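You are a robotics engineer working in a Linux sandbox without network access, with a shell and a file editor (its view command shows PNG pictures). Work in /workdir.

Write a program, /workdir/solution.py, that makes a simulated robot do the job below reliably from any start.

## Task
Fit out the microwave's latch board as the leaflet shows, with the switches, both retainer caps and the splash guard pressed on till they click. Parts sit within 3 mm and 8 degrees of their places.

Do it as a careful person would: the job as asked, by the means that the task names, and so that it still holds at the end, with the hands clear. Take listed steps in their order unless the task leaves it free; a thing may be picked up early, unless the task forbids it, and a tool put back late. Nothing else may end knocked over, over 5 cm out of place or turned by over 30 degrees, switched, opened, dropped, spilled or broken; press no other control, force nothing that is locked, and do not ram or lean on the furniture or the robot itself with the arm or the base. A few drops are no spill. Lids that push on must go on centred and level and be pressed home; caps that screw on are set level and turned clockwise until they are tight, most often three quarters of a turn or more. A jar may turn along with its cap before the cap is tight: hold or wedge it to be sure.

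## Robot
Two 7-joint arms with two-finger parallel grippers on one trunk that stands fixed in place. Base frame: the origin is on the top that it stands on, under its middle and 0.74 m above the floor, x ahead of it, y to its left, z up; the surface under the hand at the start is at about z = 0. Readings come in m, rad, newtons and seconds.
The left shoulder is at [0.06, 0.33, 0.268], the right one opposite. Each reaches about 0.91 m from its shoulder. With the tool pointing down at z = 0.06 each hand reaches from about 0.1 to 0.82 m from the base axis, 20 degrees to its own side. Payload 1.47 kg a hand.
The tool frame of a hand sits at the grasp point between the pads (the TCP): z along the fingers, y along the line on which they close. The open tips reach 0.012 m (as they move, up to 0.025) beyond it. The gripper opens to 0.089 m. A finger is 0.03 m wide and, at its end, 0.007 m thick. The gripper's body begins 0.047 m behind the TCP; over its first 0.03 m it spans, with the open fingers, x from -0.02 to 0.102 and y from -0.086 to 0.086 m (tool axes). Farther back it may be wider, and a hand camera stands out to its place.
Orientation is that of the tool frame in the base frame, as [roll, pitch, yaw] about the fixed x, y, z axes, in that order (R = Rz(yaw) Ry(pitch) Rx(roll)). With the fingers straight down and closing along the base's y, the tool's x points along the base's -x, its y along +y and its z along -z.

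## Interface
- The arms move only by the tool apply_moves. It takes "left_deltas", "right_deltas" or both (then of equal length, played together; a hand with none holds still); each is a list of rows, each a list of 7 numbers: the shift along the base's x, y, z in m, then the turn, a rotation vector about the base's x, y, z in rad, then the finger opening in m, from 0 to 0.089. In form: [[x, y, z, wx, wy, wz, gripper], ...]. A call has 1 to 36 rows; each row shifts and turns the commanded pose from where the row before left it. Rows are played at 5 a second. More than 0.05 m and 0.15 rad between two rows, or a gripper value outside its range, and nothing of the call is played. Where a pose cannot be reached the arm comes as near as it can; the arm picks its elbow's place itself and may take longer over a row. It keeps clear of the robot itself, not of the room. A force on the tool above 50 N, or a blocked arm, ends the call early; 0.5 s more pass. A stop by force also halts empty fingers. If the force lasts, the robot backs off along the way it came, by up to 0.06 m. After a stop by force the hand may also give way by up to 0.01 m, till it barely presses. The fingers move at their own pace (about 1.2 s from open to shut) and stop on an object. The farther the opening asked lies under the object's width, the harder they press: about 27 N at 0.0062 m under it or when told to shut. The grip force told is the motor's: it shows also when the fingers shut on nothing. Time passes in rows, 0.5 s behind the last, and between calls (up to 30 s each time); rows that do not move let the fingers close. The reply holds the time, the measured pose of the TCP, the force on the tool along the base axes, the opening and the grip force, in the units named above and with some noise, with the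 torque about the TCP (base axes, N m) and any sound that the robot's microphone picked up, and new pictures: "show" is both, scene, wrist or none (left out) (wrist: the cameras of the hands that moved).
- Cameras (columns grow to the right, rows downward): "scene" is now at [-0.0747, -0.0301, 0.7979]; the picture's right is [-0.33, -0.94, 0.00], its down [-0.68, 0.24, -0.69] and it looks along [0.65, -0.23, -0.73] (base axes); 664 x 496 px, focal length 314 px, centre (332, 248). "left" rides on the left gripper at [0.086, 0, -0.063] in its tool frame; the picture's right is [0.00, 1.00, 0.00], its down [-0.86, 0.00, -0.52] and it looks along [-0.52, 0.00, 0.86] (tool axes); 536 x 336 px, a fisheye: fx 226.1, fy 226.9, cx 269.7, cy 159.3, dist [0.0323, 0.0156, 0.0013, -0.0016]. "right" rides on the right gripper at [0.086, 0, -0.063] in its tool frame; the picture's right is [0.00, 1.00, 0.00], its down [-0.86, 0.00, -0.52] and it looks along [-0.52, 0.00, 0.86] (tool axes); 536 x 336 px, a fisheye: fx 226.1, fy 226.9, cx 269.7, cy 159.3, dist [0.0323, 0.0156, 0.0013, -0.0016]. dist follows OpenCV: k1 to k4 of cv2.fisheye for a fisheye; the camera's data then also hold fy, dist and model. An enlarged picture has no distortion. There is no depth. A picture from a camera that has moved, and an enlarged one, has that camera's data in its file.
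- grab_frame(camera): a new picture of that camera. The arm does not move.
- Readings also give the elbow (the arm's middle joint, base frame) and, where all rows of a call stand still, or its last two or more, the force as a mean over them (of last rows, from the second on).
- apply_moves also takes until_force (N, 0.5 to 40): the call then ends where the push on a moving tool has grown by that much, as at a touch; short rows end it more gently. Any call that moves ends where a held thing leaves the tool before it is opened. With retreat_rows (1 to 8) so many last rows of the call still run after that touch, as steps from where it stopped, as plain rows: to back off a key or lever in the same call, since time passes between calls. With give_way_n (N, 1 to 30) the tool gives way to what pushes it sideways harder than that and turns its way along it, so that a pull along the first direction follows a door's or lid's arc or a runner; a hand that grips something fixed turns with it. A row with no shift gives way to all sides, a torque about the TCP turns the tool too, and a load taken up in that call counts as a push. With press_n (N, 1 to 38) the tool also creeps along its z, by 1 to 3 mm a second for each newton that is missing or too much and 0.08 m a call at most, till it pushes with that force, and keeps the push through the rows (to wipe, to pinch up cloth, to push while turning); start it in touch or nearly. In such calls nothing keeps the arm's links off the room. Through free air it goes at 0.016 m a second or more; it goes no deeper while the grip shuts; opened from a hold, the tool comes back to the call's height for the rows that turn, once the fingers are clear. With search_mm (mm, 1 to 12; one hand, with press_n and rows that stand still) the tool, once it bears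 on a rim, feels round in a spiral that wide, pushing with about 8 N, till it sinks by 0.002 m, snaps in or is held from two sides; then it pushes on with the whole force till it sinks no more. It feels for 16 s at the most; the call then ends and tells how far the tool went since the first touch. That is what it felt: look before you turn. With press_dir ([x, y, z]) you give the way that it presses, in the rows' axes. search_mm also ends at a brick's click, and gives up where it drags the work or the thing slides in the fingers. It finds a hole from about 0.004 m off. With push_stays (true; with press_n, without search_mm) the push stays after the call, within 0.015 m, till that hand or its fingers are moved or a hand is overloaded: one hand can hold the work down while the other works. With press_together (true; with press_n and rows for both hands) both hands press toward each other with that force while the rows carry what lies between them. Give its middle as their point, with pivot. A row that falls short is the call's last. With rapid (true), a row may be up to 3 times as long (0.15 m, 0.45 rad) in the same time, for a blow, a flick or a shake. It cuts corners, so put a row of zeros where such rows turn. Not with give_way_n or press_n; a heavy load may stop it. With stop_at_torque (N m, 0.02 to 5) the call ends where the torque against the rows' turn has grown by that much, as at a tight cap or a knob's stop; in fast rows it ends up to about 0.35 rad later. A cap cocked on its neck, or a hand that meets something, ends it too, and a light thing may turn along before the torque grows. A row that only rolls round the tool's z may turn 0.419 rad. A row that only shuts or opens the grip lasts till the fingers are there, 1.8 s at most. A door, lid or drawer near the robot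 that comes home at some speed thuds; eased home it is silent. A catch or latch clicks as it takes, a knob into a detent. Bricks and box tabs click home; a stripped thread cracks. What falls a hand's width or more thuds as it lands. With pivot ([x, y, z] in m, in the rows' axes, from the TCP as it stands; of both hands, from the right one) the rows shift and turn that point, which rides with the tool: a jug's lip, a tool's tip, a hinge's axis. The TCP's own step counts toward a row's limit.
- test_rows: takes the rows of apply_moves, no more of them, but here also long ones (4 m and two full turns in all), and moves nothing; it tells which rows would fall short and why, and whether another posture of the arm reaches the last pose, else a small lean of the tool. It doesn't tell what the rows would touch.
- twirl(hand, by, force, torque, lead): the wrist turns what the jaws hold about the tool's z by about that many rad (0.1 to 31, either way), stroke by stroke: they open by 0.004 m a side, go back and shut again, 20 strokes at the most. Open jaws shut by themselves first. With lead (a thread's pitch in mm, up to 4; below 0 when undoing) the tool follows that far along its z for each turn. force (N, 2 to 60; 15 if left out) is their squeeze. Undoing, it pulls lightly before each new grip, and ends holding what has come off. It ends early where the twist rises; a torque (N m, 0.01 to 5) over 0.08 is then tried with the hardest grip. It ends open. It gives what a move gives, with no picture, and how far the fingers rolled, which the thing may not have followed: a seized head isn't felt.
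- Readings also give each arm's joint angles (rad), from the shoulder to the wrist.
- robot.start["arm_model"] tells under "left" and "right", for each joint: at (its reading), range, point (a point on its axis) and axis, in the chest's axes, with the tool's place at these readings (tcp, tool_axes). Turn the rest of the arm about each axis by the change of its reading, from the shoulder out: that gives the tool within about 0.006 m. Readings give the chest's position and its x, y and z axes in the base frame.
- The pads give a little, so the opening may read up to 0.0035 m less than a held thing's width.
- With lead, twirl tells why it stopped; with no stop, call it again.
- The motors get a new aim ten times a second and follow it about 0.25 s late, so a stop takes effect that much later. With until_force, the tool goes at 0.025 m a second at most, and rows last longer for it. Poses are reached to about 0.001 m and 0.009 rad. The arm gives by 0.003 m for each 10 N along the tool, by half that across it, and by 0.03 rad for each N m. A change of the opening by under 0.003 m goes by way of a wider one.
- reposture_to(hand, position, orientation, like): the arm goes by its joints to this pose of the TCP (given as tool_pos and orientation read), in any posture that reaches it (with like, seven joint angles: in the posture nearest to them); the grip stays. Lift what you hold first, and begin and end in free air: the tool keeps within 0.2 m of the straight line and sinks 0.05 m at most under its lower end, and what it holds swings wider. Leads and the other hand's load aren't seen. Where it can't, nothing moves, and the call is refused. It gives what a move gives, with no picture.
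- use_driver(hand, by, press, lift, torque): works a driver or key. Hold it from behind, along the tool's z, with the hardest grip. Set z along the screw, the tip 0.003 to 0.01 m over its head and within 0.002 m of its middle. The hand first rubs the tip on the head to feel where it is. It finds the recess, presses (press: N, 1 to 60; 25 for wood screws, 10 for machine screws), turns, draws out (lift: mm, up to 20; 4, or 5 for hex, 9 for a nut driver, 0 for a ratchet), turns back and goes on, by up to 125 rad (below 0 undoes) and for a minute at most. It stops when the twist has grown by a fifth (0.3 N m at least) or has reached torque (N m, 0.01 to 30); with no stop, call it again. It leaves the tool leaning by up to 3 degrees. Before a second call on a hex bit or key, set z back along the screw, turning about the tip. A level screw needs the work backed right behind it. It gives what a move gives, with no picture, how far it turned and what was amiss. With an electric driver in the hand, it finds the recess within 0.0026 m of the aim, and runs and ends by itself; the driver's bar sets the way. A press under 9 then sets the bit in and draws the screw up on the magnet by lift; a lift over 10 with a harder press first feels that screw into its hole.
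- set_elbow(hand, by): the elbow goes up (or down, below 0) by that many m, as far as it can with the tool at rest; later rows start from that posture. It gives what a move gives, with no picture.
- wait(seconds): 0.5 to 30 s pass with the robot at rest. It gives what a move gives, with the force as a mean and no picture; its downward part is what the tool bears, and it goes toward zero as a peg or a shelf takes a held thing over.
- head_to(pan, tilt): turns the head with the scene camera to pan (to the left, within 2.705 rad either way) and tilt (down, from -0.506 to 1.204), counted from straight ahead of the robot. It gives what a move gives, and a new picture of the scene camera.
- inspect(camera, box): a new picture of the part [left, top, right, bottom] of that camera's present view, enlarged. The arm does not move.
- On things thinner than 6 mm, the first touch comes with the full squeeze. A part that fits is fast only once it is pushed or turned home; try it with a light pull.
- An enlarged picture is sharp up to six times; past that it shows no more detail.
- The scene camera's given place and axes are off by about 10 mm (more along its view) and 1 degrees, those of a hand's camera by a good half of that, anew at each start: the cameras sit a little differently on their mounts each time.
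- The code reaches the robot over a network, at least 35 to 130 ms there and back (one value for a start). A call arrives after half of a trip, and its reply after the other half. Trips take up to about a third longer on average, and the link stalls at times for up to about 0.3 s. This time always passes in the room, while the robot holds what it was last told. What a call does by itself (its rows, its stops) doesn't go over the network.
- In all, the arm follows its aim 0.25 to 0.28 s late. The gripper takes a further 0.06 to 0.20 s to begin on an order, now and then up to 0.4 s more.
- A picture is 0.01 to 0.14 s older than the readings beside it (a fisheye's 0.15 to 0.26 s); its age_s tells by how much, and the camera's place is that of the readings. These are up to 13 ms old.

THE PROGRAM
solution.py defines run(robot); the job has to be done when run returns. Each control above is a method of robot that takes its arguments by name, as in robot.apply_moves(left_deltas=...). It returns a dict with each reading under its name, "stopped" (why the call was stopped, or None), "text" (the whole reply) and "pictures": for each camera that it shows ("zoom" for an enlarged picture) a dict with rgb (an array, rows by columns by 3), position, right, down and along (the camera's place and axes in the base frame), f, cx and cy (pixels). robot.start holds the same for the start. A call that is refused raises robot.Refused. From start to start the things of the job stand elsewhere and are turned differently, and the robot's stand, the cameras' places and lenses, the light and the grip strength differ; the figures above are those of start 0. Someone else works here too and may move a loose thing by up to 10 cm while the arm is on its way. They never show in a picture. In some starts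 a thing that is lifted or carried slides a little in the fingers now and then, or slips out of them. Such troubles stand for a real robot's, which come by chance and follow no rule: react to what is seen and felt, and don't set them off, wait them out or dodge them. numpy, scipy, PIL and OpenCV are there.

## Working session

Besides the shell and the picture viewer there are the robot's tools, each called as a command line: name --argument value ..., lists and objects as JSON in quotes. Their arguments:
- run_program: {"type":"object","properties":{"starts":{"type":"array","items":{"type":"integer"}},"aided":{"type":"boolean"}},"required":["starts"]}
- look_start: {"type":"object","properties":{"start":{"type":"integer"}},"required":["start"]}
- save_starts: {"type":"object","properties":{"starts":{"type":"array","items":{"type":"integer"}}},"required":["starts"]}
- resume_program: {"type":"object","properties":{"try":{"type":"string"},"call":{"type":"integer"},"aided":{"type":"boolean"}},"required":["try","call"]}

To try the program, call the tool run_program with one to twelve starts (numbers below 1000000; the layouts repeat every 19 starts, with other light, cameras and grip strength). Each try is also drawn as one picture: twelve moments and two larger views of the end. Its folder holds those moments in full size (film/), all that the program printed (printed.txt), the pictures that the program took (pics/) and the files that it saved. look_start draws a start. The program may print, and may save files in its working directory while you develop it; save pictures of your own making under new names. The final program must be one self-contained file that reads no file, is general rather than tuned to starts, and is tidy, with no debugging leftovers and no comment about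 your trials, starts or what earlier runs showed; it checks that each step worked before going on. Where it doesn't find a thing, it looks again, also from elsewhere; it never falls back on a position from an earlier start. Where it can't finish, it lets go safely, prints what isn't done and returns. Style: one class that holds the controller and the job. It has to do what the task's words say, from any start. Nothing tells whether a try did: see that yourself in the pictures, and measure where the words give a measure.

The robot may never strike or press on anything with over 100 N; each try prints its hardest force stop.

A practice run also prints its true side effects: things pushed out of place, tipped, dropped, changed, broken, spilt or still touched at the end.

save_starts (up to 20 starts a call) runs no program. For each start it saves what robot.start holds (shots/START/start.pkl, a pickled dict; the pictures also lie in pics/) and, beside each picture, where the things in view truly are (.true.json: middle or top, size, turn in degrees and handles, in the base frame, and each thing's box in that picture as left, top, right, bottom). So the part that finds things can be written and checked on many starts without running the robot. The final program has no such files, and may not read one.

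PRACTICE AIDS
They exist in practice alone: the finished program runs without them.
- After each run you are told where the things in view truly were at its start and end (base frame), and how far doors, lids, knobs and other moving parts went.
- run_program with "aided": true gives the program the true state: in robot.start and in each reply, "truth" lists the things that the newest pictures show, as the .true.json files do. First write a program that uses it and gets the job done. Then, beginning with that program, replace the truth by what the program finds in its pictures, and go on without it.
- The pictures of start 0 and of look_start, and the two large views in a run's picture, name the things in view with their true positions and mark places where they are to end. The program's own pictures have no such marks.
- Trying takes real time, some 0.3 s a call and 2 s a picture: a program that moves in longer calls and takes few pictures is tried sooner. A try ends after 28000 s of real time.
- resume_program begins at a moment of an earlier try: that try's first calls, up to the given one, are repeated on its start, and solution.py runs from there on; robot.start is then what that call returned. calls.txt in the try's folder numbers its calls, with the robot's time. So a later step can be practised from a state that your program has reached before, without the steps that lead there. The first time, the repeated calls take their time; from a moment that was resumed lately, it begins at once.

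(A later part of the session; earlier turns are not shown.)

```bash
cd /workdir && sed -n 1130,1470p job.py
```

```text
    def sweep_is_clear(self, hand, start, end, arm_gap):
        """Whether the arm can go straight by its joints from one posture to another."""
        if any(np.abs(np.r_[start, end] - ends).max() < 0.1 for ends in self.refused_sweeps):
            return False
        way = np.linspace(start, end, int(np.abs(end - start).max() / 0.15) + 5)
        tools = [arm_frames(self.arms[hand], q)[2] for q in way]
        track = np.array([tool[:3, 3] for tool in tools])
        stray = np.linalg.norm(track[:, None] - np.linspace(track[0], track[-1], 20), axis=2).min(1)
        if stray.max() > 0.18 or track[:, 2].min() < track[[0, -1], 2].min() - 0.04:
            return False
        rooms = np.array([[self.arm_room(hand, q), self.hand_room(hand, tool),
                           self.hand_points(hand, tool)[:, 2].min() - CLUTTER_HEIGHT]
                          for q, tool in zip(way, tools)])
        return (rooms >= np.minimum([arm_gap, SAFE_GAP, 4 * MM], rooms[[0, -1]].min(0) - 2 * MM)).all()

    def stopovers(self, hand, here, goal):
        """Upright poses above and between two poses, and in front of the stand, the nearest first."""
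        start, end, front = here[:3, 3], goal[:3, 3], apply(self.board, 0.08 * EX)
        spins = [np.clip(wrap(yaw_and_lean(t)[0] - self.azimuth(hand, t[:3, 3])), -2.5, 2.5) for t in (goal, here)]
        spots = [(start + end) / 2, start, end, front]
        spots += [np.array([front[0], p[1], 0]) for p in spots[:3]]
        places = [np.array([p[0], p[1], z]) for p, z in product(spots, (0.16, 0.24, 0.33))]
        places.sort(key=lambda p: np.linalg.norm(p - start) + np.linalg.norm(p - end))
        return [tool_pose(p, self.azimuth(hand, p) + spin) for p, spin in product(places, spins)]

    def route(self, hand, goal, end, arm_gap):
        """The (pose, joint angles) stops on a safe way to a posture, or None."""
        def clear(a, b):
            return self.sweep_is_clear(hand, a, b, arm_gap)

        here = self.joints(hand)
        if clear(here, end):
            return [(goal, end)]
        reached, near_end = [(here, [])], []
        for stop in self.stopovers(hand, self.tool(hand), goal):
            like = self.posture(hand, stop) if self.hand_room(hand, stop) > SAFE_GAP else None
            if like is None:
                continue
            way = next((way for q, way in reached if clear(q, like)), None)
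            to_end = clear(like, end)
            if way is None:
                near_end += [(stop, like)] * bool(to_end)
                continue
            way = way + [(stop, like)]
            last = [] if to_end else next(([s] for s in near_end if clear(like, s[1])), None)
            if last is not None:
                return way + last + [(goal, end)]
            reached.append((like, way))
        return None

    def rise(self, hand):
        """Lifts a hand that is down among the things straight up out of them."""
        lack = CLUTTER_HEIGHT - self.hand_points(hand, self.tool(hand))[:, 2].min()
        if lack > 3 * MM:
            stopped = self.move(hand, shifted(self.tool(hand), (lack + 5 * MM) * EZ), stride=0.012)
            if stopped:
                fail(f"the {hand} hand could not be lifted: {stopped}")

    def set_opening(self, hand, opening):
        """Moves the fingers and waits till they are there."""
        if abs(self.arms[hand].opening - min(opening, OPEN)) > 0.1 * MM:
            self.play(hand, [], opening, rest=2)

    def reposture(self, hand, goal, like):
        """Takes the arm by its joints to a pose; False if the robot refuses."""
        orientation = Rotation.from_matrix(goal[:3, :3]).as_euler("xyz")
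        try:
            stopped = self.note(self.robot.reposture_to(hand=hand, position=goal[:3, 3].tolist(),
                                                        orientation=orientation.tolist(), like=like.tolist()))
        except self.robot.Refused:
            self.refused_sweeps.append(np.r_[self.joints(hand), like])
            return False
        if stopped:
            fail(f"the {hand} arm was stopped on its way: {stopped}")
        return True

    def reach(self, hand, goal, onward=()):
        """Takes the tool through free air to the goal; False if there is no safe way."""
        end = self.posture(hand, goal, onward)
        if end is None:
            return False
        self.rise(hand)
        self.refused_sweeps.clear()
        for _ in range(6):
            stops = next(filter(None, (self.route(hand, goal, end, gap) for gap in ARM_GAPS)), None)
            if stops is None or all(self.reposture(hand, *stop) for stop in stops):
                return stops is not None
        return False

    def travel(self, hand, goal, onward=()):
        if not self.reach(hand, goal, onward):
            fail(f"the {hand} arm has no safe way")

    def park(self, hand):
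        """Takes a hand out of the head camera's view and out of the other hand's way."""
        side = self.arms[hand].side
        place = np.array([0.38, 0.5 * side, 0.30])
        if np.linalg.norm(self.tool(hand)[:3, 3] - place) > 0.02:
            spin = np.clip(side * self.joints(hand)[6], -2.1, 2.1)
            self.travel(hand, tool_pose(place, self.azimuth(hand, place) + spin))

    # ------------------------------------------------------------ cameras

    def window(self, hand, tool, target, radius):
        """The box of the hand camera's picture that shows a ball, or None if the ball is out of view."""
        arm = self.arms[hand]
        local = apply(inverse(tool @ arm.mount), target)
        middle = fisheye_pixel(arm.lens, local)
        size = np.array(arm.lens["rgb"].shape[1::-1])
        half = np.clip(arm.lens["f"] * np.arctan(radius / np.linalg.norm(local)), 42, 0.45 * size[1])
        inside = np.clip(middle, half + 1, size - half - 1)
        if np.abs(inside - middle).max() > 0.35 * half:
            return None
        return [int(v) for v in (*(inside - half), *(inside + half))]

    def look(self, hand, target, radius):
        """An enlarged picture of the hand's camera round a target."""
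        self.note(self.robot.wait(seconds=0.5))
        arm, tool = self.arms[hand], self.tool(hand)
        window = self.window(hand, tool, target, radius) or fail("the target is out of the camera's view")
        picture = self.robot.inspect(camera=hand, box=window)["pictures"]["zoom"]
        view = view_of(picture, tool @ arm.mount, tool, self.width(hand))
        view.focal *= arm.zoom
        return view

    def viewpoints(self, hand, target, radius, wishes):
        """For each wish (shift, yaw, lean), goes to the nearest pose that can see the target."""
        self.set_opening(hand, OPEN)
        ahead = self.azimuth(hand, target)
        if self.arms[hand].side * self.joints(hand)[6] > 0:
            wishes = wishes[::-1]
        options = sorted(product((0, 0.04, 0.08, 0.13), np.arange(8) * 45 * DEG, (0, -0.4, 0.4, -0.8, 0.8)),
                         key=lambda o: o[0] + 0.08 * abs(o[2]))
        for shift, yaw, lean in wishes:
            tools = (tool_pose(target + shift + away * heading(ahead + toward), ahead + yaw + turned, lean)
                     for away, toward, turned in options if away or not toward)
            fit = (tool for tool in tools if self.can_see(hand, tool, target, radius)
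                   and self.hand_room(hand, tool) > SAFE_GAP and self.posture(hand, tool) is not None)
            if any(self.reach(hand, tool) for tool in islice(fit, 5)):
                yield self.look(hand, target, radius)

    def can_see(self, hand, tool, target, radius):
        view = Record(tool=tool, camera=tool @ self.arms[hand].mount, opening=OPEN)
        near = target + min(0.6 * radius, 0.025) * np.array([EX, -EX, EY, -EY, 0 * EZ])
        sight = np.linspace(target, view.camera[:3, 3], 12)
        return (self.window(hand, tool, target, radius) is not None and not behind_hand(view, near).any()
                and self.stand_room(sight).min() > 0)

    def scene_view(self, picture):
        return view_of(picture, self.scene_fix @ camera_of(picture))

    def find_board(self):
        """Finds the latch board and the leaflet stand with the head camera."""
        for pan in (self.readings["head pan, tilt"][0], 0.0, -0.5, 0.5):
            reply = self.robot.head_to(pan=float(pan), tilt=0.95)
            self.note(reply)
            self.scene = reply["pictures"]["scene"]
            score, board, shown, stand = match_work_place(self.scene_view(self.scene))
            if score > 0.62 and shown > 0.5:
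                self.board, self.stand = board, stand
                return
        fail("the board and its leaflet were not found")

    def calibrate(self, hand, lift):
        """Measures how the hand's camera is mounted and, with the first hand, where the board is."""
        self.free_way(hand)
        arm, first = self.arms[hand], hand == self.hands[0]
        ahead = heading(self.azimuth(hand, self.board[:3, 3]))
        left = np.cross(EZ, ahead)
        wishes = [(0.12 * EZ + 0.03 * left, -2.0, 0 * EZ), (0.11 * EZ - 0.06 * left, -0.7, 0.3 * ahead),
                  (0.13 * EZ + 0.03 * ahead, 0.0, 0 * EZ), (0.11 * EZ + 0.06 * left, 0.7, -0.3 * ahead),
                  (0.12 * EZ - 0.03 * left, 2.0, 0 * EZ)]
        wishes = [(shift + lift * EZ, yaw, lean) for shift, yaw, lean in (wishes if first else wishes[::2])]
        views = list(self.viewpoints(hand, self.board[:3, 3], 0.14, wishes))
        found = [(v, *match_board_closely(v, self.board)) for v in views]
        found = [(v, where) for v, score, where in found if score > 0.5]
        if len(found) < (3 if first else 2):
            fail(f"the {hand} camera does not see the board")
        mount, zoom, board, miss = fit_mount(found, arm.mount, self.board, first)
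        if miss > 0.6:
            fail(f"the {hand} camera could not be calibrated")
        arm.mount, arm.zoom = mount, arm.zoom * zoom
        correction = board @ inverse(self.board)
        self.board, self.stand, self.scene_fix = board, correction @ self.stand, correction @ self.scene_fix

    def prepare(self, lift):
        """Finds the board, the stand and the table's edge, and calibrates all three cameras on the board."""
        self.clear_hands()
        self.find_board()
        self.hands = sorted(HANDS, key=lambda h: np.linalg.norm(self.arms[h].shoulder - self.board[:3, 3]))
        self.calibrate(self.hands[0], lift)
        if not self.attempt(self.calibrate, self.hands[1], lift):
            self.hands.pop()
        self.free_way()
        views = self.head_views()
        seen = fit_edges(model(PLATE + FIXTURE[:1] + JOB_BOARD, 4 * MM), self.board, views,
                         np.array([8, 6, 4, 3, 2, 1.5]) * MM, [0.005] * 3 + [0.02] * 3)
        correction = self.board @ inverse(seen)
        self.scene_fix = correction @ self.scene_fix
        for view in views:
            view.camera = correction @ view.camera
        self.table_edge = match_table_edge(views, self.board)

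    # ------------------------------------------------------------ finding the parts

    def free_way(self, hand=None):
        """Parks every hand but this one."""
        for other in HANDS:
            if other != hand:
                self.park(other)

    def head_views(self):
        """Two enlarged pictures of the head camera that cover the work place."""
        whole, views = self.scene_view(self.scene), []
        for low, high in ((-0.44, 0.03), (-0.03, 0.44)):
            pixels = project(whole, apply(self.board, grid([-0.16, low, -PLATE_HEIGHT], [0.26, high, 0], 1)))
            window = np.clip(np.r_[pixels.min(0), pixels.max(0)], 0, whole.image.shape[1::-1] * 2)
            reply = self.robot.inspect(camera="scene", box=window.astype(int).tolist())
            views.append(self.scene_view(reply["pictures"]["zoom"]))
        return views

    def places(self):
        """The name of each step's part and its pose in its place."""
        return [(name, self.board @ pose(np.array(place) * MM)) for name, place in STEPS]

    def covers(self):
        """The mounted parts to be disregarded; after a mishap, only those of a loose part's colour."""
        loose = [KINDS[name].colour for name, _ in STEPS[self.done:]]
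        return [(KINDS[name].bounds, where) for name, where in self.places()[:self.done]
                if KINDS[name].colour in loose or not self.troubles]

    def arm_covers(self):
        covers = []
        for hand, arm in self.arms.items():
            balls = zip(*arm_balls(arm, self.joints(hand)))
            covers += [([block(c - r, c + r) for c, r in balls], pose()),
                       ([box(-70, 115, -100, 100, -200, 25)], self.tool(hand))]
        return covers

    def add_sightings(self, views, covers):
        """Notes what the views show of loose parts that are not known yet."""
        for new in merge_sightings([s for view in views for s in sightings(view, self, covers)]):
            x, y, _ = apply(inverse(self.board), new.spot)
            known = any(old.colour == new.colour and np.linalg.norm(old.spot - new.spot) < np.sqrt(old.area)
                        for old in self.parts)
            if x > -0.2 and abs(y) < 0.5 and not known and self.names_for(new):
                new.doubtful |= any(np.linalg.norm(new.spot - spot) < 0.006 for spot in self.false_spots)
                self.parts.append(new)

    def survey(self):
        """Takes stock of the loose parts with the head camera."""
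        self.clear_hands()
        self.parts = []
        self.add_sightings(self.head_views(), self.covers() + self.arm_covers())

    def names_for(self, part):
        """The kinds of part, of those still loose, that a sighting could be."""
        loose = [name for name, _ in STEPS[self.done:]]
        return [name for name in KINDS if name in loose and KINDS[name].colour == part.colour]

    def looking_hand(self, spot):
        """The hand to look at a spot with, once the other is out of its way."""
        hand = min(self.hands, key=lambda h: max(0.62, np.linalg.norm((self.arms[h].shoulder - spot)[:2])))
        self.free_way(hand)
        return hand

    def locate(self, part):
        """Measures the kind and the pose of a sighted part from close by. A false sighting is struck off."""
        hand, names = self.looking_hand(part.spot), self.names_for(part)
        radius, ahead = max(KINDS[name].size for name in names) / 2 + 0.018, self.azimuth(hand, part.spot)
        broadside = sorted(wrap(part.across - ahead + np.array([0, 0.5, np.pi])))
        hints = [where for _, where in self.places()[self.done:self.done + 1]
                 if np.linalg.norm(where[:3, 3] - part.spot) < radius]
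        views, above = [], (TRAVEL_HEIGHT - part.spot[2]) * EZ
        for out, yaws in ((0.0, (-2.1, 0.0, 2.1)), (0.04, broadside)):
            wishes = [(above + out * heading(ahead + yaw), yaw, 0 * EZ) for yaw in yaws]
            views += self.viewpoints(hand, part.spot, radius, wishes)
            fits = [(*search_pose(KINDS[n], views, self, part.spot, self.covers(), hints), n) for n in names]
            where, merit, lead, name = max(fits, key=lambda fit: fit[1])
            if merit < 0.3 or (merit > 0.66 and lead > 0.035):
                break
        if merit < 0.5:
            self.false_spots.append(part.spot)
            self.parts = [p for p in self.parts if p is not part]
        else:
            part.name, part.where, part.doubtful = name, where, False
            part.spot = apply(where, KINDS[name].middle[:3, 3])

    def wide_views(self):
        """Looks over the work place with the hand cameras, one stretch after another."""
        for x, y in ((0, 0), (0.13, 0.17), (0.13, -0.17), (0.08, 0.38), (0.08, -0.38), (-0.1, 0.33), (-0.1, -0.33)):
            target = apply(self.board, np.array([x, y, -0.02]))
            hand = self.looking_hand(target)
            yield from self.viewpoints(hand, target, 0.2, [(0.19 * EZ, yaw, 0 * EZ) for yaw in (0.0, 1.6)])

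    def find(self, name):
        """A loose part of this kind, located; where the head camera shows none, the hands look for it."""
        kind, more = KINDS[name], self.wide_views()
        while True:
            found = [p for p in self.parts if p.name == name]
            unsure = [p for p in self.parts if p.name is None and p.colour == kind.colour]
            if found:
                return found[0]
            if unsure:
                self.locate(min(unsure, key=lambda p: p.doubtful + abs(np.log(p.area / kind.area))))
            else:
                self.add_sightings([next(more, None) or fail("it is nowhere to be seen")], self.covers())

    # ------------------------------------------------------------ planning

    def obstacles(self, around, but=None):
        """Points on the things near a spot, each with the room that it is to be given."""
        things = [(apply(self.board, STUD_POINTS), 0.8 * MM)]
        things += [(apply(where, KINDS[name].points), 0.5 * MM) for name, where in self.places()[:self.done]]
        for part in self.parts:
            if part.name is None:
                outline = part.outline[::len(part.outline) // 40 + 1]
                things.append((np.vstack([outline + z * EZ for z in (0, 0.01)]), 0.014))
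            elif part is not but:
                things.append((apply(part.where, KINDS[part.name].points), 1.2 * MM))
        points = np.vstack([np.column_stack([p, np.full(len(p), room)]) for p, room in things])
        return points[np.linalg.norm(points[:, :3] - around, axis=1) < 0.24]

    def is_clear(self, tool, cover, obstacles):
        """Whether the hand keeps off the ground, the leaflet stand and the obstacles."""
        points = apply(tool, cover.points)
        if ground_room(self.board, points).min() < 0.7 * MM or self.stand_room(points).min() < 6 * MM:
            return False
        points = apply(inverse(tool), obstacles[:, :3])
        near = (np.abs(points[:, :2]) < 0.125).all(1) & (points[:, 2] < 0.042)
        return (distance(cover.shape, points[near]) > obstacles[near, 3]).all()

    def way_to(self, at, width, obstacles, kind, where):
        """How a hand gets down to a part, or away from it: the poses, and the gap beside each finger."""
        near = at @ pose(-0.018 * EZ)
        own = np.column_stack([apply(where, kind.points), np.zeros(len(kind.points))])
        for gap in (5 * MM, 2.5 * MM):
            cover = hand_cover(width, gap)
            if (all(self.is_clear(at @ pose(-back * EZ), cover, obstacles) for back in (0, 0.009))
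                    and all(self.is_clear(shifted(near, up * EZ), cover, np.vstack([obstacles, own]))
```

```bash
cd /workdir && sed -n 1470,1800p job.py
```

```text
                    and all(self.is_clear(shifted(near, up * EZ), cover, np.vstack([obstacles, own]))
                            for up in (0, 0.012, 0.03))):
                lowest = min(apply(near, cover.points)[:, 2].min(), own[:, 2].min() + near[2, 3] - at[2, 3])
                hover = shifted(near, max(CLUTTER_HEIGHT + 5 * MM - lowest, 0.017) * EZ)
                return Record(at=at, near=near, hover=hover, opening=width + 2 * gap,
                              spot=apply(where, kind.middle[:3, 3]))
        return None

    def can_go(self, hand, way):
        return self.posture(hand, way.hover, [way.near, way.at]) is not None

    def way_to_grip(self, part, grip, obstacles):
        kind, at = KINDS[part.name], part.where @ grip.tool
        failures = sum(np.linalg.norm(at[:3, 3] - old[:3, 3]) < 0.006 and abs(at[:3, 1] @ old[:3, 1]) > 0.95
                       and at[:3, 2] @ old[:3, 2] > 0.97 for old in self.failed_grips)
        if failures > 1 or angle(at[:3, 2], -EZ) > STEEPEST_LEAN:
            return None
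        return self.way_to(at, grip.width, obstacles, kind, part.where)

    def mounting_plan(self, part, goal):
        """A hand, a grip and the ways to take a part straight to its place, or None."""
        kind = KINDS[part.name]
        here, there = self.obstacles(part.spot, part), self.obstacles(goal[:3, 3], part)
        picks = [(grip, self.way_to_grip(part, grip, here)) for grip in kind.mounting]
        picks = sorted((pick for pick in picks if pick[1]), key=lambda pick: -pick[1].opening)
        for hand, (grip, pick) in product(self.hands, picks):
            if self.can_go(hand, pick):
                for seat in self.seats(kind, goal, grip):
                    put = self.way_to(seat @ grip.tool, grip.width, there, kind, seat)
                    if put and self.can_go(hand, put):
                        return Record(hand=hand, grip=grip, pick=pick, put=put, goal=seat)
        return None

    @staticmethod
    def seats(kind, goal, grip):
        """The poses in which a part may go on; a round one is turned so that the fingers close along x."""
        spin = np.arctan2(grip.tool[1, 1], grip.tool[0, 1])
        return [goal @ pose(turn=(turn - spin) * EZ) for turn in (0, np.pi)] if kind.round else [goal]

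    def free_spots(self, part):
        """Spots on the job board and on the table, away from the other parts, the handiest first."""
        spots = apply(self.board, grid([-0.035, -0.33, 0], [0.135, 0.33, 0], 0.035))
        others = np.vstack([self.board[:3, 3], *(p.outline if p.name is None else apply(p.where, KINDS[p.name].points)
                                                 for p in self.parts if p is not part)])
        room = np.linalg.norm((spots[:, None] - others)[..., :2], axis=2).min(1)
        arm = self.arms[self.hands[0]]
        handy = apply(self.board, np.array([0.09, 0.1 * arm.side, 0]))
        on_job_board = ground_room(self.board, spots * [1, 1, 0] + (JOB_BOARD_HEIGHT - MM) * EZ) < 0
        spots[:, 2] = JOB_BOARD_HEIGHT * on_job_board
        order = np.argsort(np.linalg.norm(spots - handy, axis=1) - 4 * np.minimum(room, 0.075))
        reach = np.linalg.norm((spots - arm.shoulder)[:, :2], axis=1)
        return [spots[k] for k in order if room[k] > 0.04 and 0.3 < reach[k] < 0.64]

    def stands_free(self, kind, where, level, obstacles):
        """Whether a part has level ground under it, with room to topple and to be gripped again."""
        flat = apply(where, kind.points[::len(kind.points) // 60]) * [1, 1, 0]
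        ring = np.vstack([flat + 0.017 * heading(a) for a in np.arange(8) * 45 * DEG]) + level * EZ
        if ground_room(self.board, ring - MM * EZ).max() > 0 or ground_room(self.board, ring + MM * EZ).min() < 0:
            return False
        gaps = np.linalg.norm(flat[:, None, :2] - obstacles[::3, :2], axis=2) - obstacles[::3, 3]
        return apply(inverse(self.table_edge), flat)[:, 0].max() < -0.05 and gaps.min(initial=1) > 0.025

    def way_to_lay(self, hand, part, grip, down):
        """The way to lay a part down at a free spot, with this direction of it pointing down, or None."""
        kind = KINDS[part.name]
        held = pose(turn=swing(down, -EZ))
        middle, lowest = apply(held, kind.middle[:3, 3]), apply(held, kind.model.corners)[:, 2].min()
        held = shifted(held, -np.array([middle[0], middle[1], lowest]))
        facing, trials = yaw_and_lean(held @ grip.tool)[0], 0
        for spot in self.free_spots(part):
            obstacles = self.obstacles(spot, part)
            for turn in np.array([0, 1, -1, 2, -2, 3, -3, 4, -4, 5, -5, 6]) * 30 * DEG:
                where = pose(spot, (self.azimuth(hand, spot) + turn - facing) * EZ) @ held
                if self.stands_free(kind, where, spot[2], obstacles):
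                    way = self.way_to(where @ grip.tool, grip.width, obstacles, kind, where)
                    if way and self.can_go(hand, way):
                        return way
                    trials += 1
                    if trials > 80:
                        return None
        return None

    def turning_plan(self, part):
        """A hand, a grip and the ways to lay a part down at a free spot, as upright as it can get, or None."""
        kind, obstacles, trials = KINDS[part.name], self.obstacles(part.spot, part), 0
        for turning in turning_plans(part.name, part.where):
            pick = self.way_to_grip(part, turning.grip, obstacles)
            hands = [hand for hand in self.hands if pick and self.can_go(hand, pick)]
            for hand in hands if hands and grip_fits(kind, turning.grip) else ():
                put = self.way_to_lay(hand, part, turning.grip, turning.down)
                if put:
                    return Record(hand=hand, grip=turning.grip, pick=pick, put=put)
                trials += 1
                if trials > 12:
                    return None
        return None

    # ------------------------------------------------------------ picking and laying down

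    def check_hold(self, hand):
        """Raises unless the fingers stand as wide as the part that they should hold."""
        load = self.arms[hand].load
        if not -4.5 * MM < self.width(hand) - load.grip.width < 2.5 * MM:
            fail("it is not between the fingers")

    def check_load(self, hand):
        """Measures with the hand's camera how the part lies in the fingers; raises if it has slid far."""
        load, tool = self.arms[hand].load, self.tool(hand)
        kind, about = load.kind, tool @ pose(apply(load.where, load.kind.middle[:3, 3]))
        views = sharpened(kind, [self.look(hand, about[:3, 3], min(kind.size / 2 + 0.012, 0.06))])
        spread = [0.02 * MM, 0.5 * MM, 3 * MM, 0.003, 0.05, 0.05]
        guesses = [shifted(tool @ load.where, slide * tool[:3, 2]) for slide in np.arange(-4, 7, 2) * MM]
        fits = [fit_edges(kind.model, g, views, np.array([1.5, 1, 0.6, 0.4]) * MM, spread, about) for g in guesses]
        supports = np.array([edge_support(kind.model, fit, views) for fit in fits])
        slides = np.array([np.linalg.norm(apply(fit, kind.middle[:3, 3]) - about[:3, 3]) for fit in fits])
        best = (supports - 20 * slides).argmax()
        seen = inverse(tool) @ fits[best]
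        if supports.max() < 0.36 or slides[best] > 7 * MM or angle(seen[:3, 2], load.where[:3, 2]) > 7 * DEG:
            fail("it has slid in the fingers")
        load.where = shifted(load.where, seen[:3, 3] - load.where[:3, 3]) if kind.round else seen

    def pick(self, part, plan):
        """Grips a located part and lifts it; raises if it is not there or not held."""
        hand, grip, way = plan.hand, plan.grip, plan.pick
        self.free_way(hand)
        self.failed_grips.append(way.at)
        self.set_opening(hand, way.opening)
        self.travel(hand, way.hover, [way.near, way.at])
        blocked = self.feel_to(hand, way.near) > 0
        if not blocked:
            self.reposture(hand, way.near, self.joints(hand))
            blocked = self.feel_to(hand, way.at) > 2.5 * MM
        if blocked:
            self.move(hand, shifted(way.near, 0.01 * EZ))
            fail("something is in the fingers' way")
        self.play(hand, [], grip.width - 8 * MM, rest=3)
        centre = tip_reach(grip.width) * EZ
        offset = apply(inverse(self.tool(hand)) @ way.at, centre) - centre
        self.arms[hand].load = Record(kind=KINDS[part.name], part=part, grip=grip,
                                      where=shifted(inverse(grip.tool), offset * [1, 0, 1]))
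        self.check_hold(hand)
        self.rise(hand)
        self.check_hold(hand)
        self.failed_grips.pop()

    def release(self, hand, opening):
        """Opens the fingers a little and draws them off the part."""
        self.set_opening(hand, opening)
        self.arms[hand].load = None
        self.move(hand, self.tool(hand) @ pose(-0.018 * EZ), stride=0.006)
        self.rise(hand)

    def lay_down(self, hand, way):
        """Lowers the held part till it touches the ground, and lets go."""
        self.travel(hand, way.hover, [way.near, way.at])
        self.check_hold(hand)
        self.feel_to(hand, shifted(way.at, -3 * MM * EZ), 2)
        self.release(hand, way.opening)

    def let_go(self):
        """After a mishap: lays down what a hand still holds, and lifts both hands clear."""
        for hand, arm in self.arms.items():
            load = arm.load
            if load is not None and self.width(hand) > arm.opening + 2 * MM:
                where = self.tool(hand) @ load.where
                if ground_room(self.board, apply(where, load.kind.model.corners)).min() > 3 * MM:
                    way = self.way_to_lay(hand, load.part, load.grip, -where[2, :3])
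                    if way:
                        self.reach(hand, way.hover, [way.near, way.at])
                    self.feel_to(hand, shifted(self.tool(hand), -0.3 * EZ), 2)
            if load is not None:
                self.release(hand, self.width(hand) + 8 * MM)
            self.rise(hand)

    # ------------------------------------------------------------ putting the parts on

    def insert(self, hand, seat):
        """Lowers the held part to its seat, feels for its pins or its post if need be, and pushes it on."""
        up, snaps = self.board[:3, 2], self.arms[hand].load.kind.snaps
        beyond = shifted(seat, -6 * MM * up)

        def is_high():
            return self.clicks < 1 and (self.tool(hand)[:3, 3] - seat[:3, 3]) @ up > 3.3 * MM

        self.clicks = 0
        self.move(hand, beyond, stride=2 * MM, until_force=3)
        for radius in (3, 4):
            if is_high():
                self.check_hold(hand)
                self.play(hand, [], rest=3, press_n=8, search_mm=radius)
        if is_high():
            self.rise(hand)
            fail("it does not go onto its place")
        if snaps and self.clicks < 1:
            self.move(hand, beyond, stride=MM, until_force=14)

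    def put_on(self, plan):
        """Carries the held part to its place, puts it on and lets go."""
        hand = plan.hand
        self.travel(hand, plan.put.hover, [plan.put.near, plan.put.at])
        self.check_hold(hand)
        self.check_load(hand)
        seat = plan.goal @ inverse(self.arms[hand].load.where)
        self.reposture(hand, shifted(seat, 0.026 * self.board[:3, 2]), self.joints(hand))
        self.insert(hand, seat)
        self.release(hand, plan.put.opening)

    def press_home(self, hand, way):
        """Presses on a part in its place with the shut fingertips."""
        self.set_opening(hand, 0)
        self.travel(hand, way.hover, [way.near, way.at])
        self.reposture(hand, way.near, self.joints(hand))
        self.move(hand, way.at, stride=2 * MM, until_force=3)
        self.play(hand, [], rest=8, press_n=25)
        self.move(hand, way.hover, stride=0.01)

    def misfit(self, hand, kind, goal, yaws):
        """How far from its place the hand's camera shows a part, with three degrees counted as a millimetre."""
        target = apply(goal, kind.middle[:3, 3])
        wishes = [((TRAVEL_HEIGHT - target[2]) * EZ, yaw, 0 * EZ) for yaw in yaws]
        views = sharpened(kind, list(self.viewpoints(hand, target, kind.size / 2 + 0.012, wishes)))
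        if not views:
            fail("its place cannot be seen")
        where = fit_edges(kind.model, goal, views, np.array([2.5, 1.5, 1, 0.6]) * MM, [3 * MM] * 3 + [0.1] * 3,
                          goal @ kind.middle)
        if edge_support(kind.model, where, views) < 0.42:
            fail("it does not show in its place")
        turn = angle(where[:3, 2], goal[:3, 2]) if kind.round else np.linalg.norm(turn_between(where, goal))
        return np.linalg.norm(apply(where, kind.middle[:3, 3]) - target) + turn / (3 * DEG) * MM

    def secure(self, kind, plan, yaws):
        """Makes sure that a part is in its place and has clicked; presses it home if it has not."""
        self.let_go()
        misfit = self.misfit(plan.hand, kind, plan.goal, yaws)
        if kind.snaps and self.clicks < 1 and misfit < 6 * MM:
            self.press_home(plan.hand, plan.put)
            misfit = self.misfit(plan.hand, kind, plan.goal, yaws)
        if kind.snaps and self.clicks < 1:
            fail("it has not clicked")
        if misfit > (4 if kind.snaps else 2.8) * MM:
            fail("it does not sit in its place")

    def mount(self, part, plan):
        """Puts a located part on. Where the first look at it is not good, it takes another from elsewhere."""
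        kind = KINDS[part.name]
        self.pick(part, plan)
        self.clicks = 0
        if self.attempt(self.put_on, plan) or self.clicks > 0:
            if not self.attempt(self.secure, kind, plan, (-1.0, 1.0)):
                self.secure(kind, plan, (-2.0, 0.0, 2.0))
            self.done += 1

    def near_to(self, spots):
        """The loose parts within a hand's span of these spots, the nearest first."""
        def gap(part):
            return np.linalg.norm(part.outline[:, None] - spots, axis=2).min()

        return sorted((part for part in self.parts if gap(part) < 0.1), key=gap)

    def make_room(self, part, goal):
        """Lays down at a free spot what lies on the board, or else the part itself, or else a neighbour of it."""
        strays = [p for p in self.near_to([goal[:3, 3]])
                  if ground_room(self.board, p.spot * [1, 1, 0] + 0.02 * EZ) < 0]
        neighbours = [p for p in self.near_to([part.spot])
                      if p is not part and all(np.linalg.norm(p.spot - spot) > 0.03 for spot in self.laid_spots)]
        for mover in (*strays, part, *neighbours):
            plan = self.turning_plan(mover)
            if plan:
                self.pick(mover, plan)
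                self.lay_down(plan.hand, plan.put)
                self.laid_spots.append(plan.put.spot)
                return
        self.failed_grips.clear()
        fail("there is no way to grip it")

    def try_step(self):
        """One go at the next step: puts its part on, or else makes that part handier."""
        self.survey()
        name, goal = self.places()[self.done]
        part = self.find(name)
        while True:
            plan = self.mounting_plan(part, goal)
            unknown = [p for p in self.near_to([part.spot, goal[:3, 3]]) if p.name is None]
            if plan or not unknown:
                break
            self.locate(unknown[0])
        if plan:
            self.mount(part, plan)
        else:
            self.make_room(part, goal)

    def attempt(self, action, *arguments):
        """Carries out an action and tells whether it went well."""
        try:
            action(*arguments)
        except (RuntimeError, ValueError, IndexError, cv2.error, self.robot.Refused) as trouble:
            self.troubles += 1
            print(f"Trouble after {self.done} of {len(STEPS)} steps: {trouble}")
            return False
        return True

    def do_step(self):
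        """Works at the next step; False if it goes wrong again and again."""
        before, self.troubles, self.laid_spots = self.done, 0, []
        for _ in range(10):
            self.attempt(self.try_step)
            if self.done > before or self.troubles > 6:
                break
        return self.done > before

    def clear_hands(self):
        """Lays down what is held and parks both hands, once the room is known."""
        if self.stand is not None:
            self.let_go()
            self.free_way()

    def run(self):
        """Does the steps in their order. Where one will not work, all is measured anew from other heights."""
        for lift in (0, 0.015, 0.03, 0.005):
            going = self.done < len(STEPS) and self.attempt(self.prepare, lift)
            while going and self.done < len(STEPS):
                going = self.do_step()
        self.attempt(self.clear_hands)
        if self.done < len(STEPS):
            print("Not put on:", ", ".join(NAMES[name] for name, _ in STEPS[self.done:]))


def run(robot):
    LatchBoardJob(robot).run()
```

```bash
cd /workdir && cat dev/trace.py && ls runs/027_start311/film && ls runs/027_start311/pics | head -5 && ls runs/027_start311/pics | tail -12 && ls runs/026_start137 && sed -n 1,30p runs/026_start137/trace.txt | cut -c1-220
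```

```text
def run(robot):
    import sys; sys.path.insert(0,'/workdir/dev')
    import tracer
    tracer.run(robot, globals())
00_0s.png
01_85s.png
02_227s.png
03_456s.png
04_873s.png
05_1200s.png
06_1822s.png
07_2491s.png
08_2713s.png
09_2729s.png
10_2751s.png
11_2762s.png
000_left.json
000_left.png
000_right.json
000_right.png
000_scene.json
983_zoom.json
983_zoom.png
987_zoom.json
987_zoom.png
990_zoom.json
990_zoom.png
993_zoom.json
993_zoom.png
996_zoom.json
996_zoom.png
999_zoom.json
999_zoom.png
calls.txt
film
film.png
log.pkl
pics
printed.txt
solution.py
state_0031_step.pkl
state_0053_insert.pkl
state_0064_step.pkl
state_0143_insert.pkl
state_0154_step.pkl
state_0315_insert.pkl
state_0326_step.pkl
state_0349_insert.pkl
state_0361_step.pkl
state_0385_insert.pkl
state_0396_step.pkl
state_0419_insert.pkl
state_0430_step.pkl
state_0455_insert.pkl
state_0466_step.pkl
state_0489_insert.pkl
trace.txt
views
[ 18   61s] mount 5 [-5.3  7.1  0.3 -0.2 -0.2 -0.1] zoom 1.0000 miss 0.21 board [352.  140.   30.   -0.   -0.    0.1]
[ 28  100s] mount 3 [-1.3  1.7 -5.3 -0.6 -0.   0.5] zoom 0.9998 miss 0.32 board [352.  140.   30.   -0.   -0.    0.1]
[ 31  110s] ===== black
[ 33  115s] survey grey[113,3]/5186 green[167,281]/956 red[209,113]/623 blue[-68,303]/458 yellow[-21,-168]/438 black[54,-157]/462 black[201,-93]/164 black[-102,152]/95 black?[-79,290]/61
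[ 42  145s]   search black 3 [  51.7 -157.2  -18.     0.     0.   -56.4] merit 0.85 lead 0.07
[ 42  147s]   search cap 3 [  48.4 -165.2   -8.1 -138.    -0.    51.5] merit 0.35 lead 0.00
[ 42  147s] mplan black left w=17.9 open=28.0 pick [  53.9 -156.9    9.3] lean 0 put [-14.1 -68.   27.3] lean 0 0.1s
[ 52  171s]   load black w 18.1 held [-2.  -1.  26.1] seen-held [0.  0.3 0.7 0.5 0.1 0.2] support 0.78
[ 53  173s] insert seat [337.9  72.1  55.3 179.9   0.5  90.1]
      #54 apply l n=17 d=[  0.1   0.1 -32.5] g=10.0 {'until_force': 3} -> p=[337.9  72.3  56.3] F=[ 1.7 -1.3 -1.8] w=18.1/22.9 snap t hand): the force on the tool changed by as much as was a
[ 64  200s] in place black 2 [ 0.1 -0.   0.7 -0.2 -0.5  0.2] support 0.79 clicks 1
[ 64  200s] ===== red
[ 67  206s] survey grey[114,4]/5065 green[167,281]/951 red[209,113]/631 blue[-68,303]/453 yellow[-21,-168]/435 black?[111,0]/714 black?[104,-56]/443 black[201,-93]/150 black[-102,152]/95 black?[-78,290]/65
[ 76  227s]   search red 3 [ 203.8  111.3  -30.    -0.     0.  -154.5] merit 0.88 lead 0.08
[ 76  228s] mplan red left w=17.9 open=28.0 pick [203.8 109.1  -2.7] lean 0 put [-14.1  -2.   27.3] lean 0 0.1s
Trouble after 1 of 8 steps: it is not between the fingers
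[ 88  255s] survey grey[113,3]/5056 green[167,281]/951 red[186,55]/615 blue[-68,303]/452 yellow[-21,-168]/435 black[202,-93]/160 black[-102,152]/95 black?[-78,290]/61
[ 98  278s]   search red 3 [ 181.7   53.   -30.    -0.     0.  -144.1] merit 0.90 lead 0.09
[ 98  278s] mplan red NONE 0.0s
[107  298s]   search guard 3 [113.5  -0.4 -18.2   0.    0.    0.1] merit 0.79 lead 0.05
[107  298s] mplan red NONE 0.0s
[107  300s] tplan red left w=17.9 open=23.0 pick [185.   46.8  -2.2] lean 0 put [ 73.9 154.7   9.8] lean 0 1.9s
      #116 apply l n=19 d=[ -0.3  -0.4 -54.2] g=10.0 {'until_force': 2} -> p=[425.9 294.5  39.9] F=[0.1 0.  0.7] w=18.5/22.3  t hand): the force on the tool changed by as much as was a
[122  342s] survey grey[113,4]/5387 green[167,281]/952 red[69,158]/630 blue[-68,303]/455 yellow[-21,-168]/433 black?[111,2]/542 black?[104,-61]/316 black[202,-93]/162 black[-102,152]/95
[132  365s]   search red 3 [ 66.8 156.2 -18.   -0.    0.  -95.4] merit 0.89 lead 0.08
[132  366s] mplan red left w=17.9 open=28.0 pick [ 68.7 155.    9.3] lean 0 put [-14.1  -2.   27.3] lean 0 0.2s
[142  395s]   load red w 18.2 held [-2.2 -1.  27.1] seen-held [ 0.1 -0.  -0.1 -0.  -0.   0.1] support 0.80
[143  397s] insert seat [ 337.7  138.2   57.2 -180.    -0.    90.1]
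      #144 apply l n=16 d=[ -0.    0.4 -31.8] g=10.0 {'until_force': 3} -> p=[337.7 137.4  57.1] F=[ 0.3 -1.  -1. ] w=18.2/22.2 snap t hand): the force on the tool changed by as much as was a
[154  422s] in place red 2 [ 0.2  0.4  0.7  0.  -0.1  0.3] support 0.82 clicks 1
```

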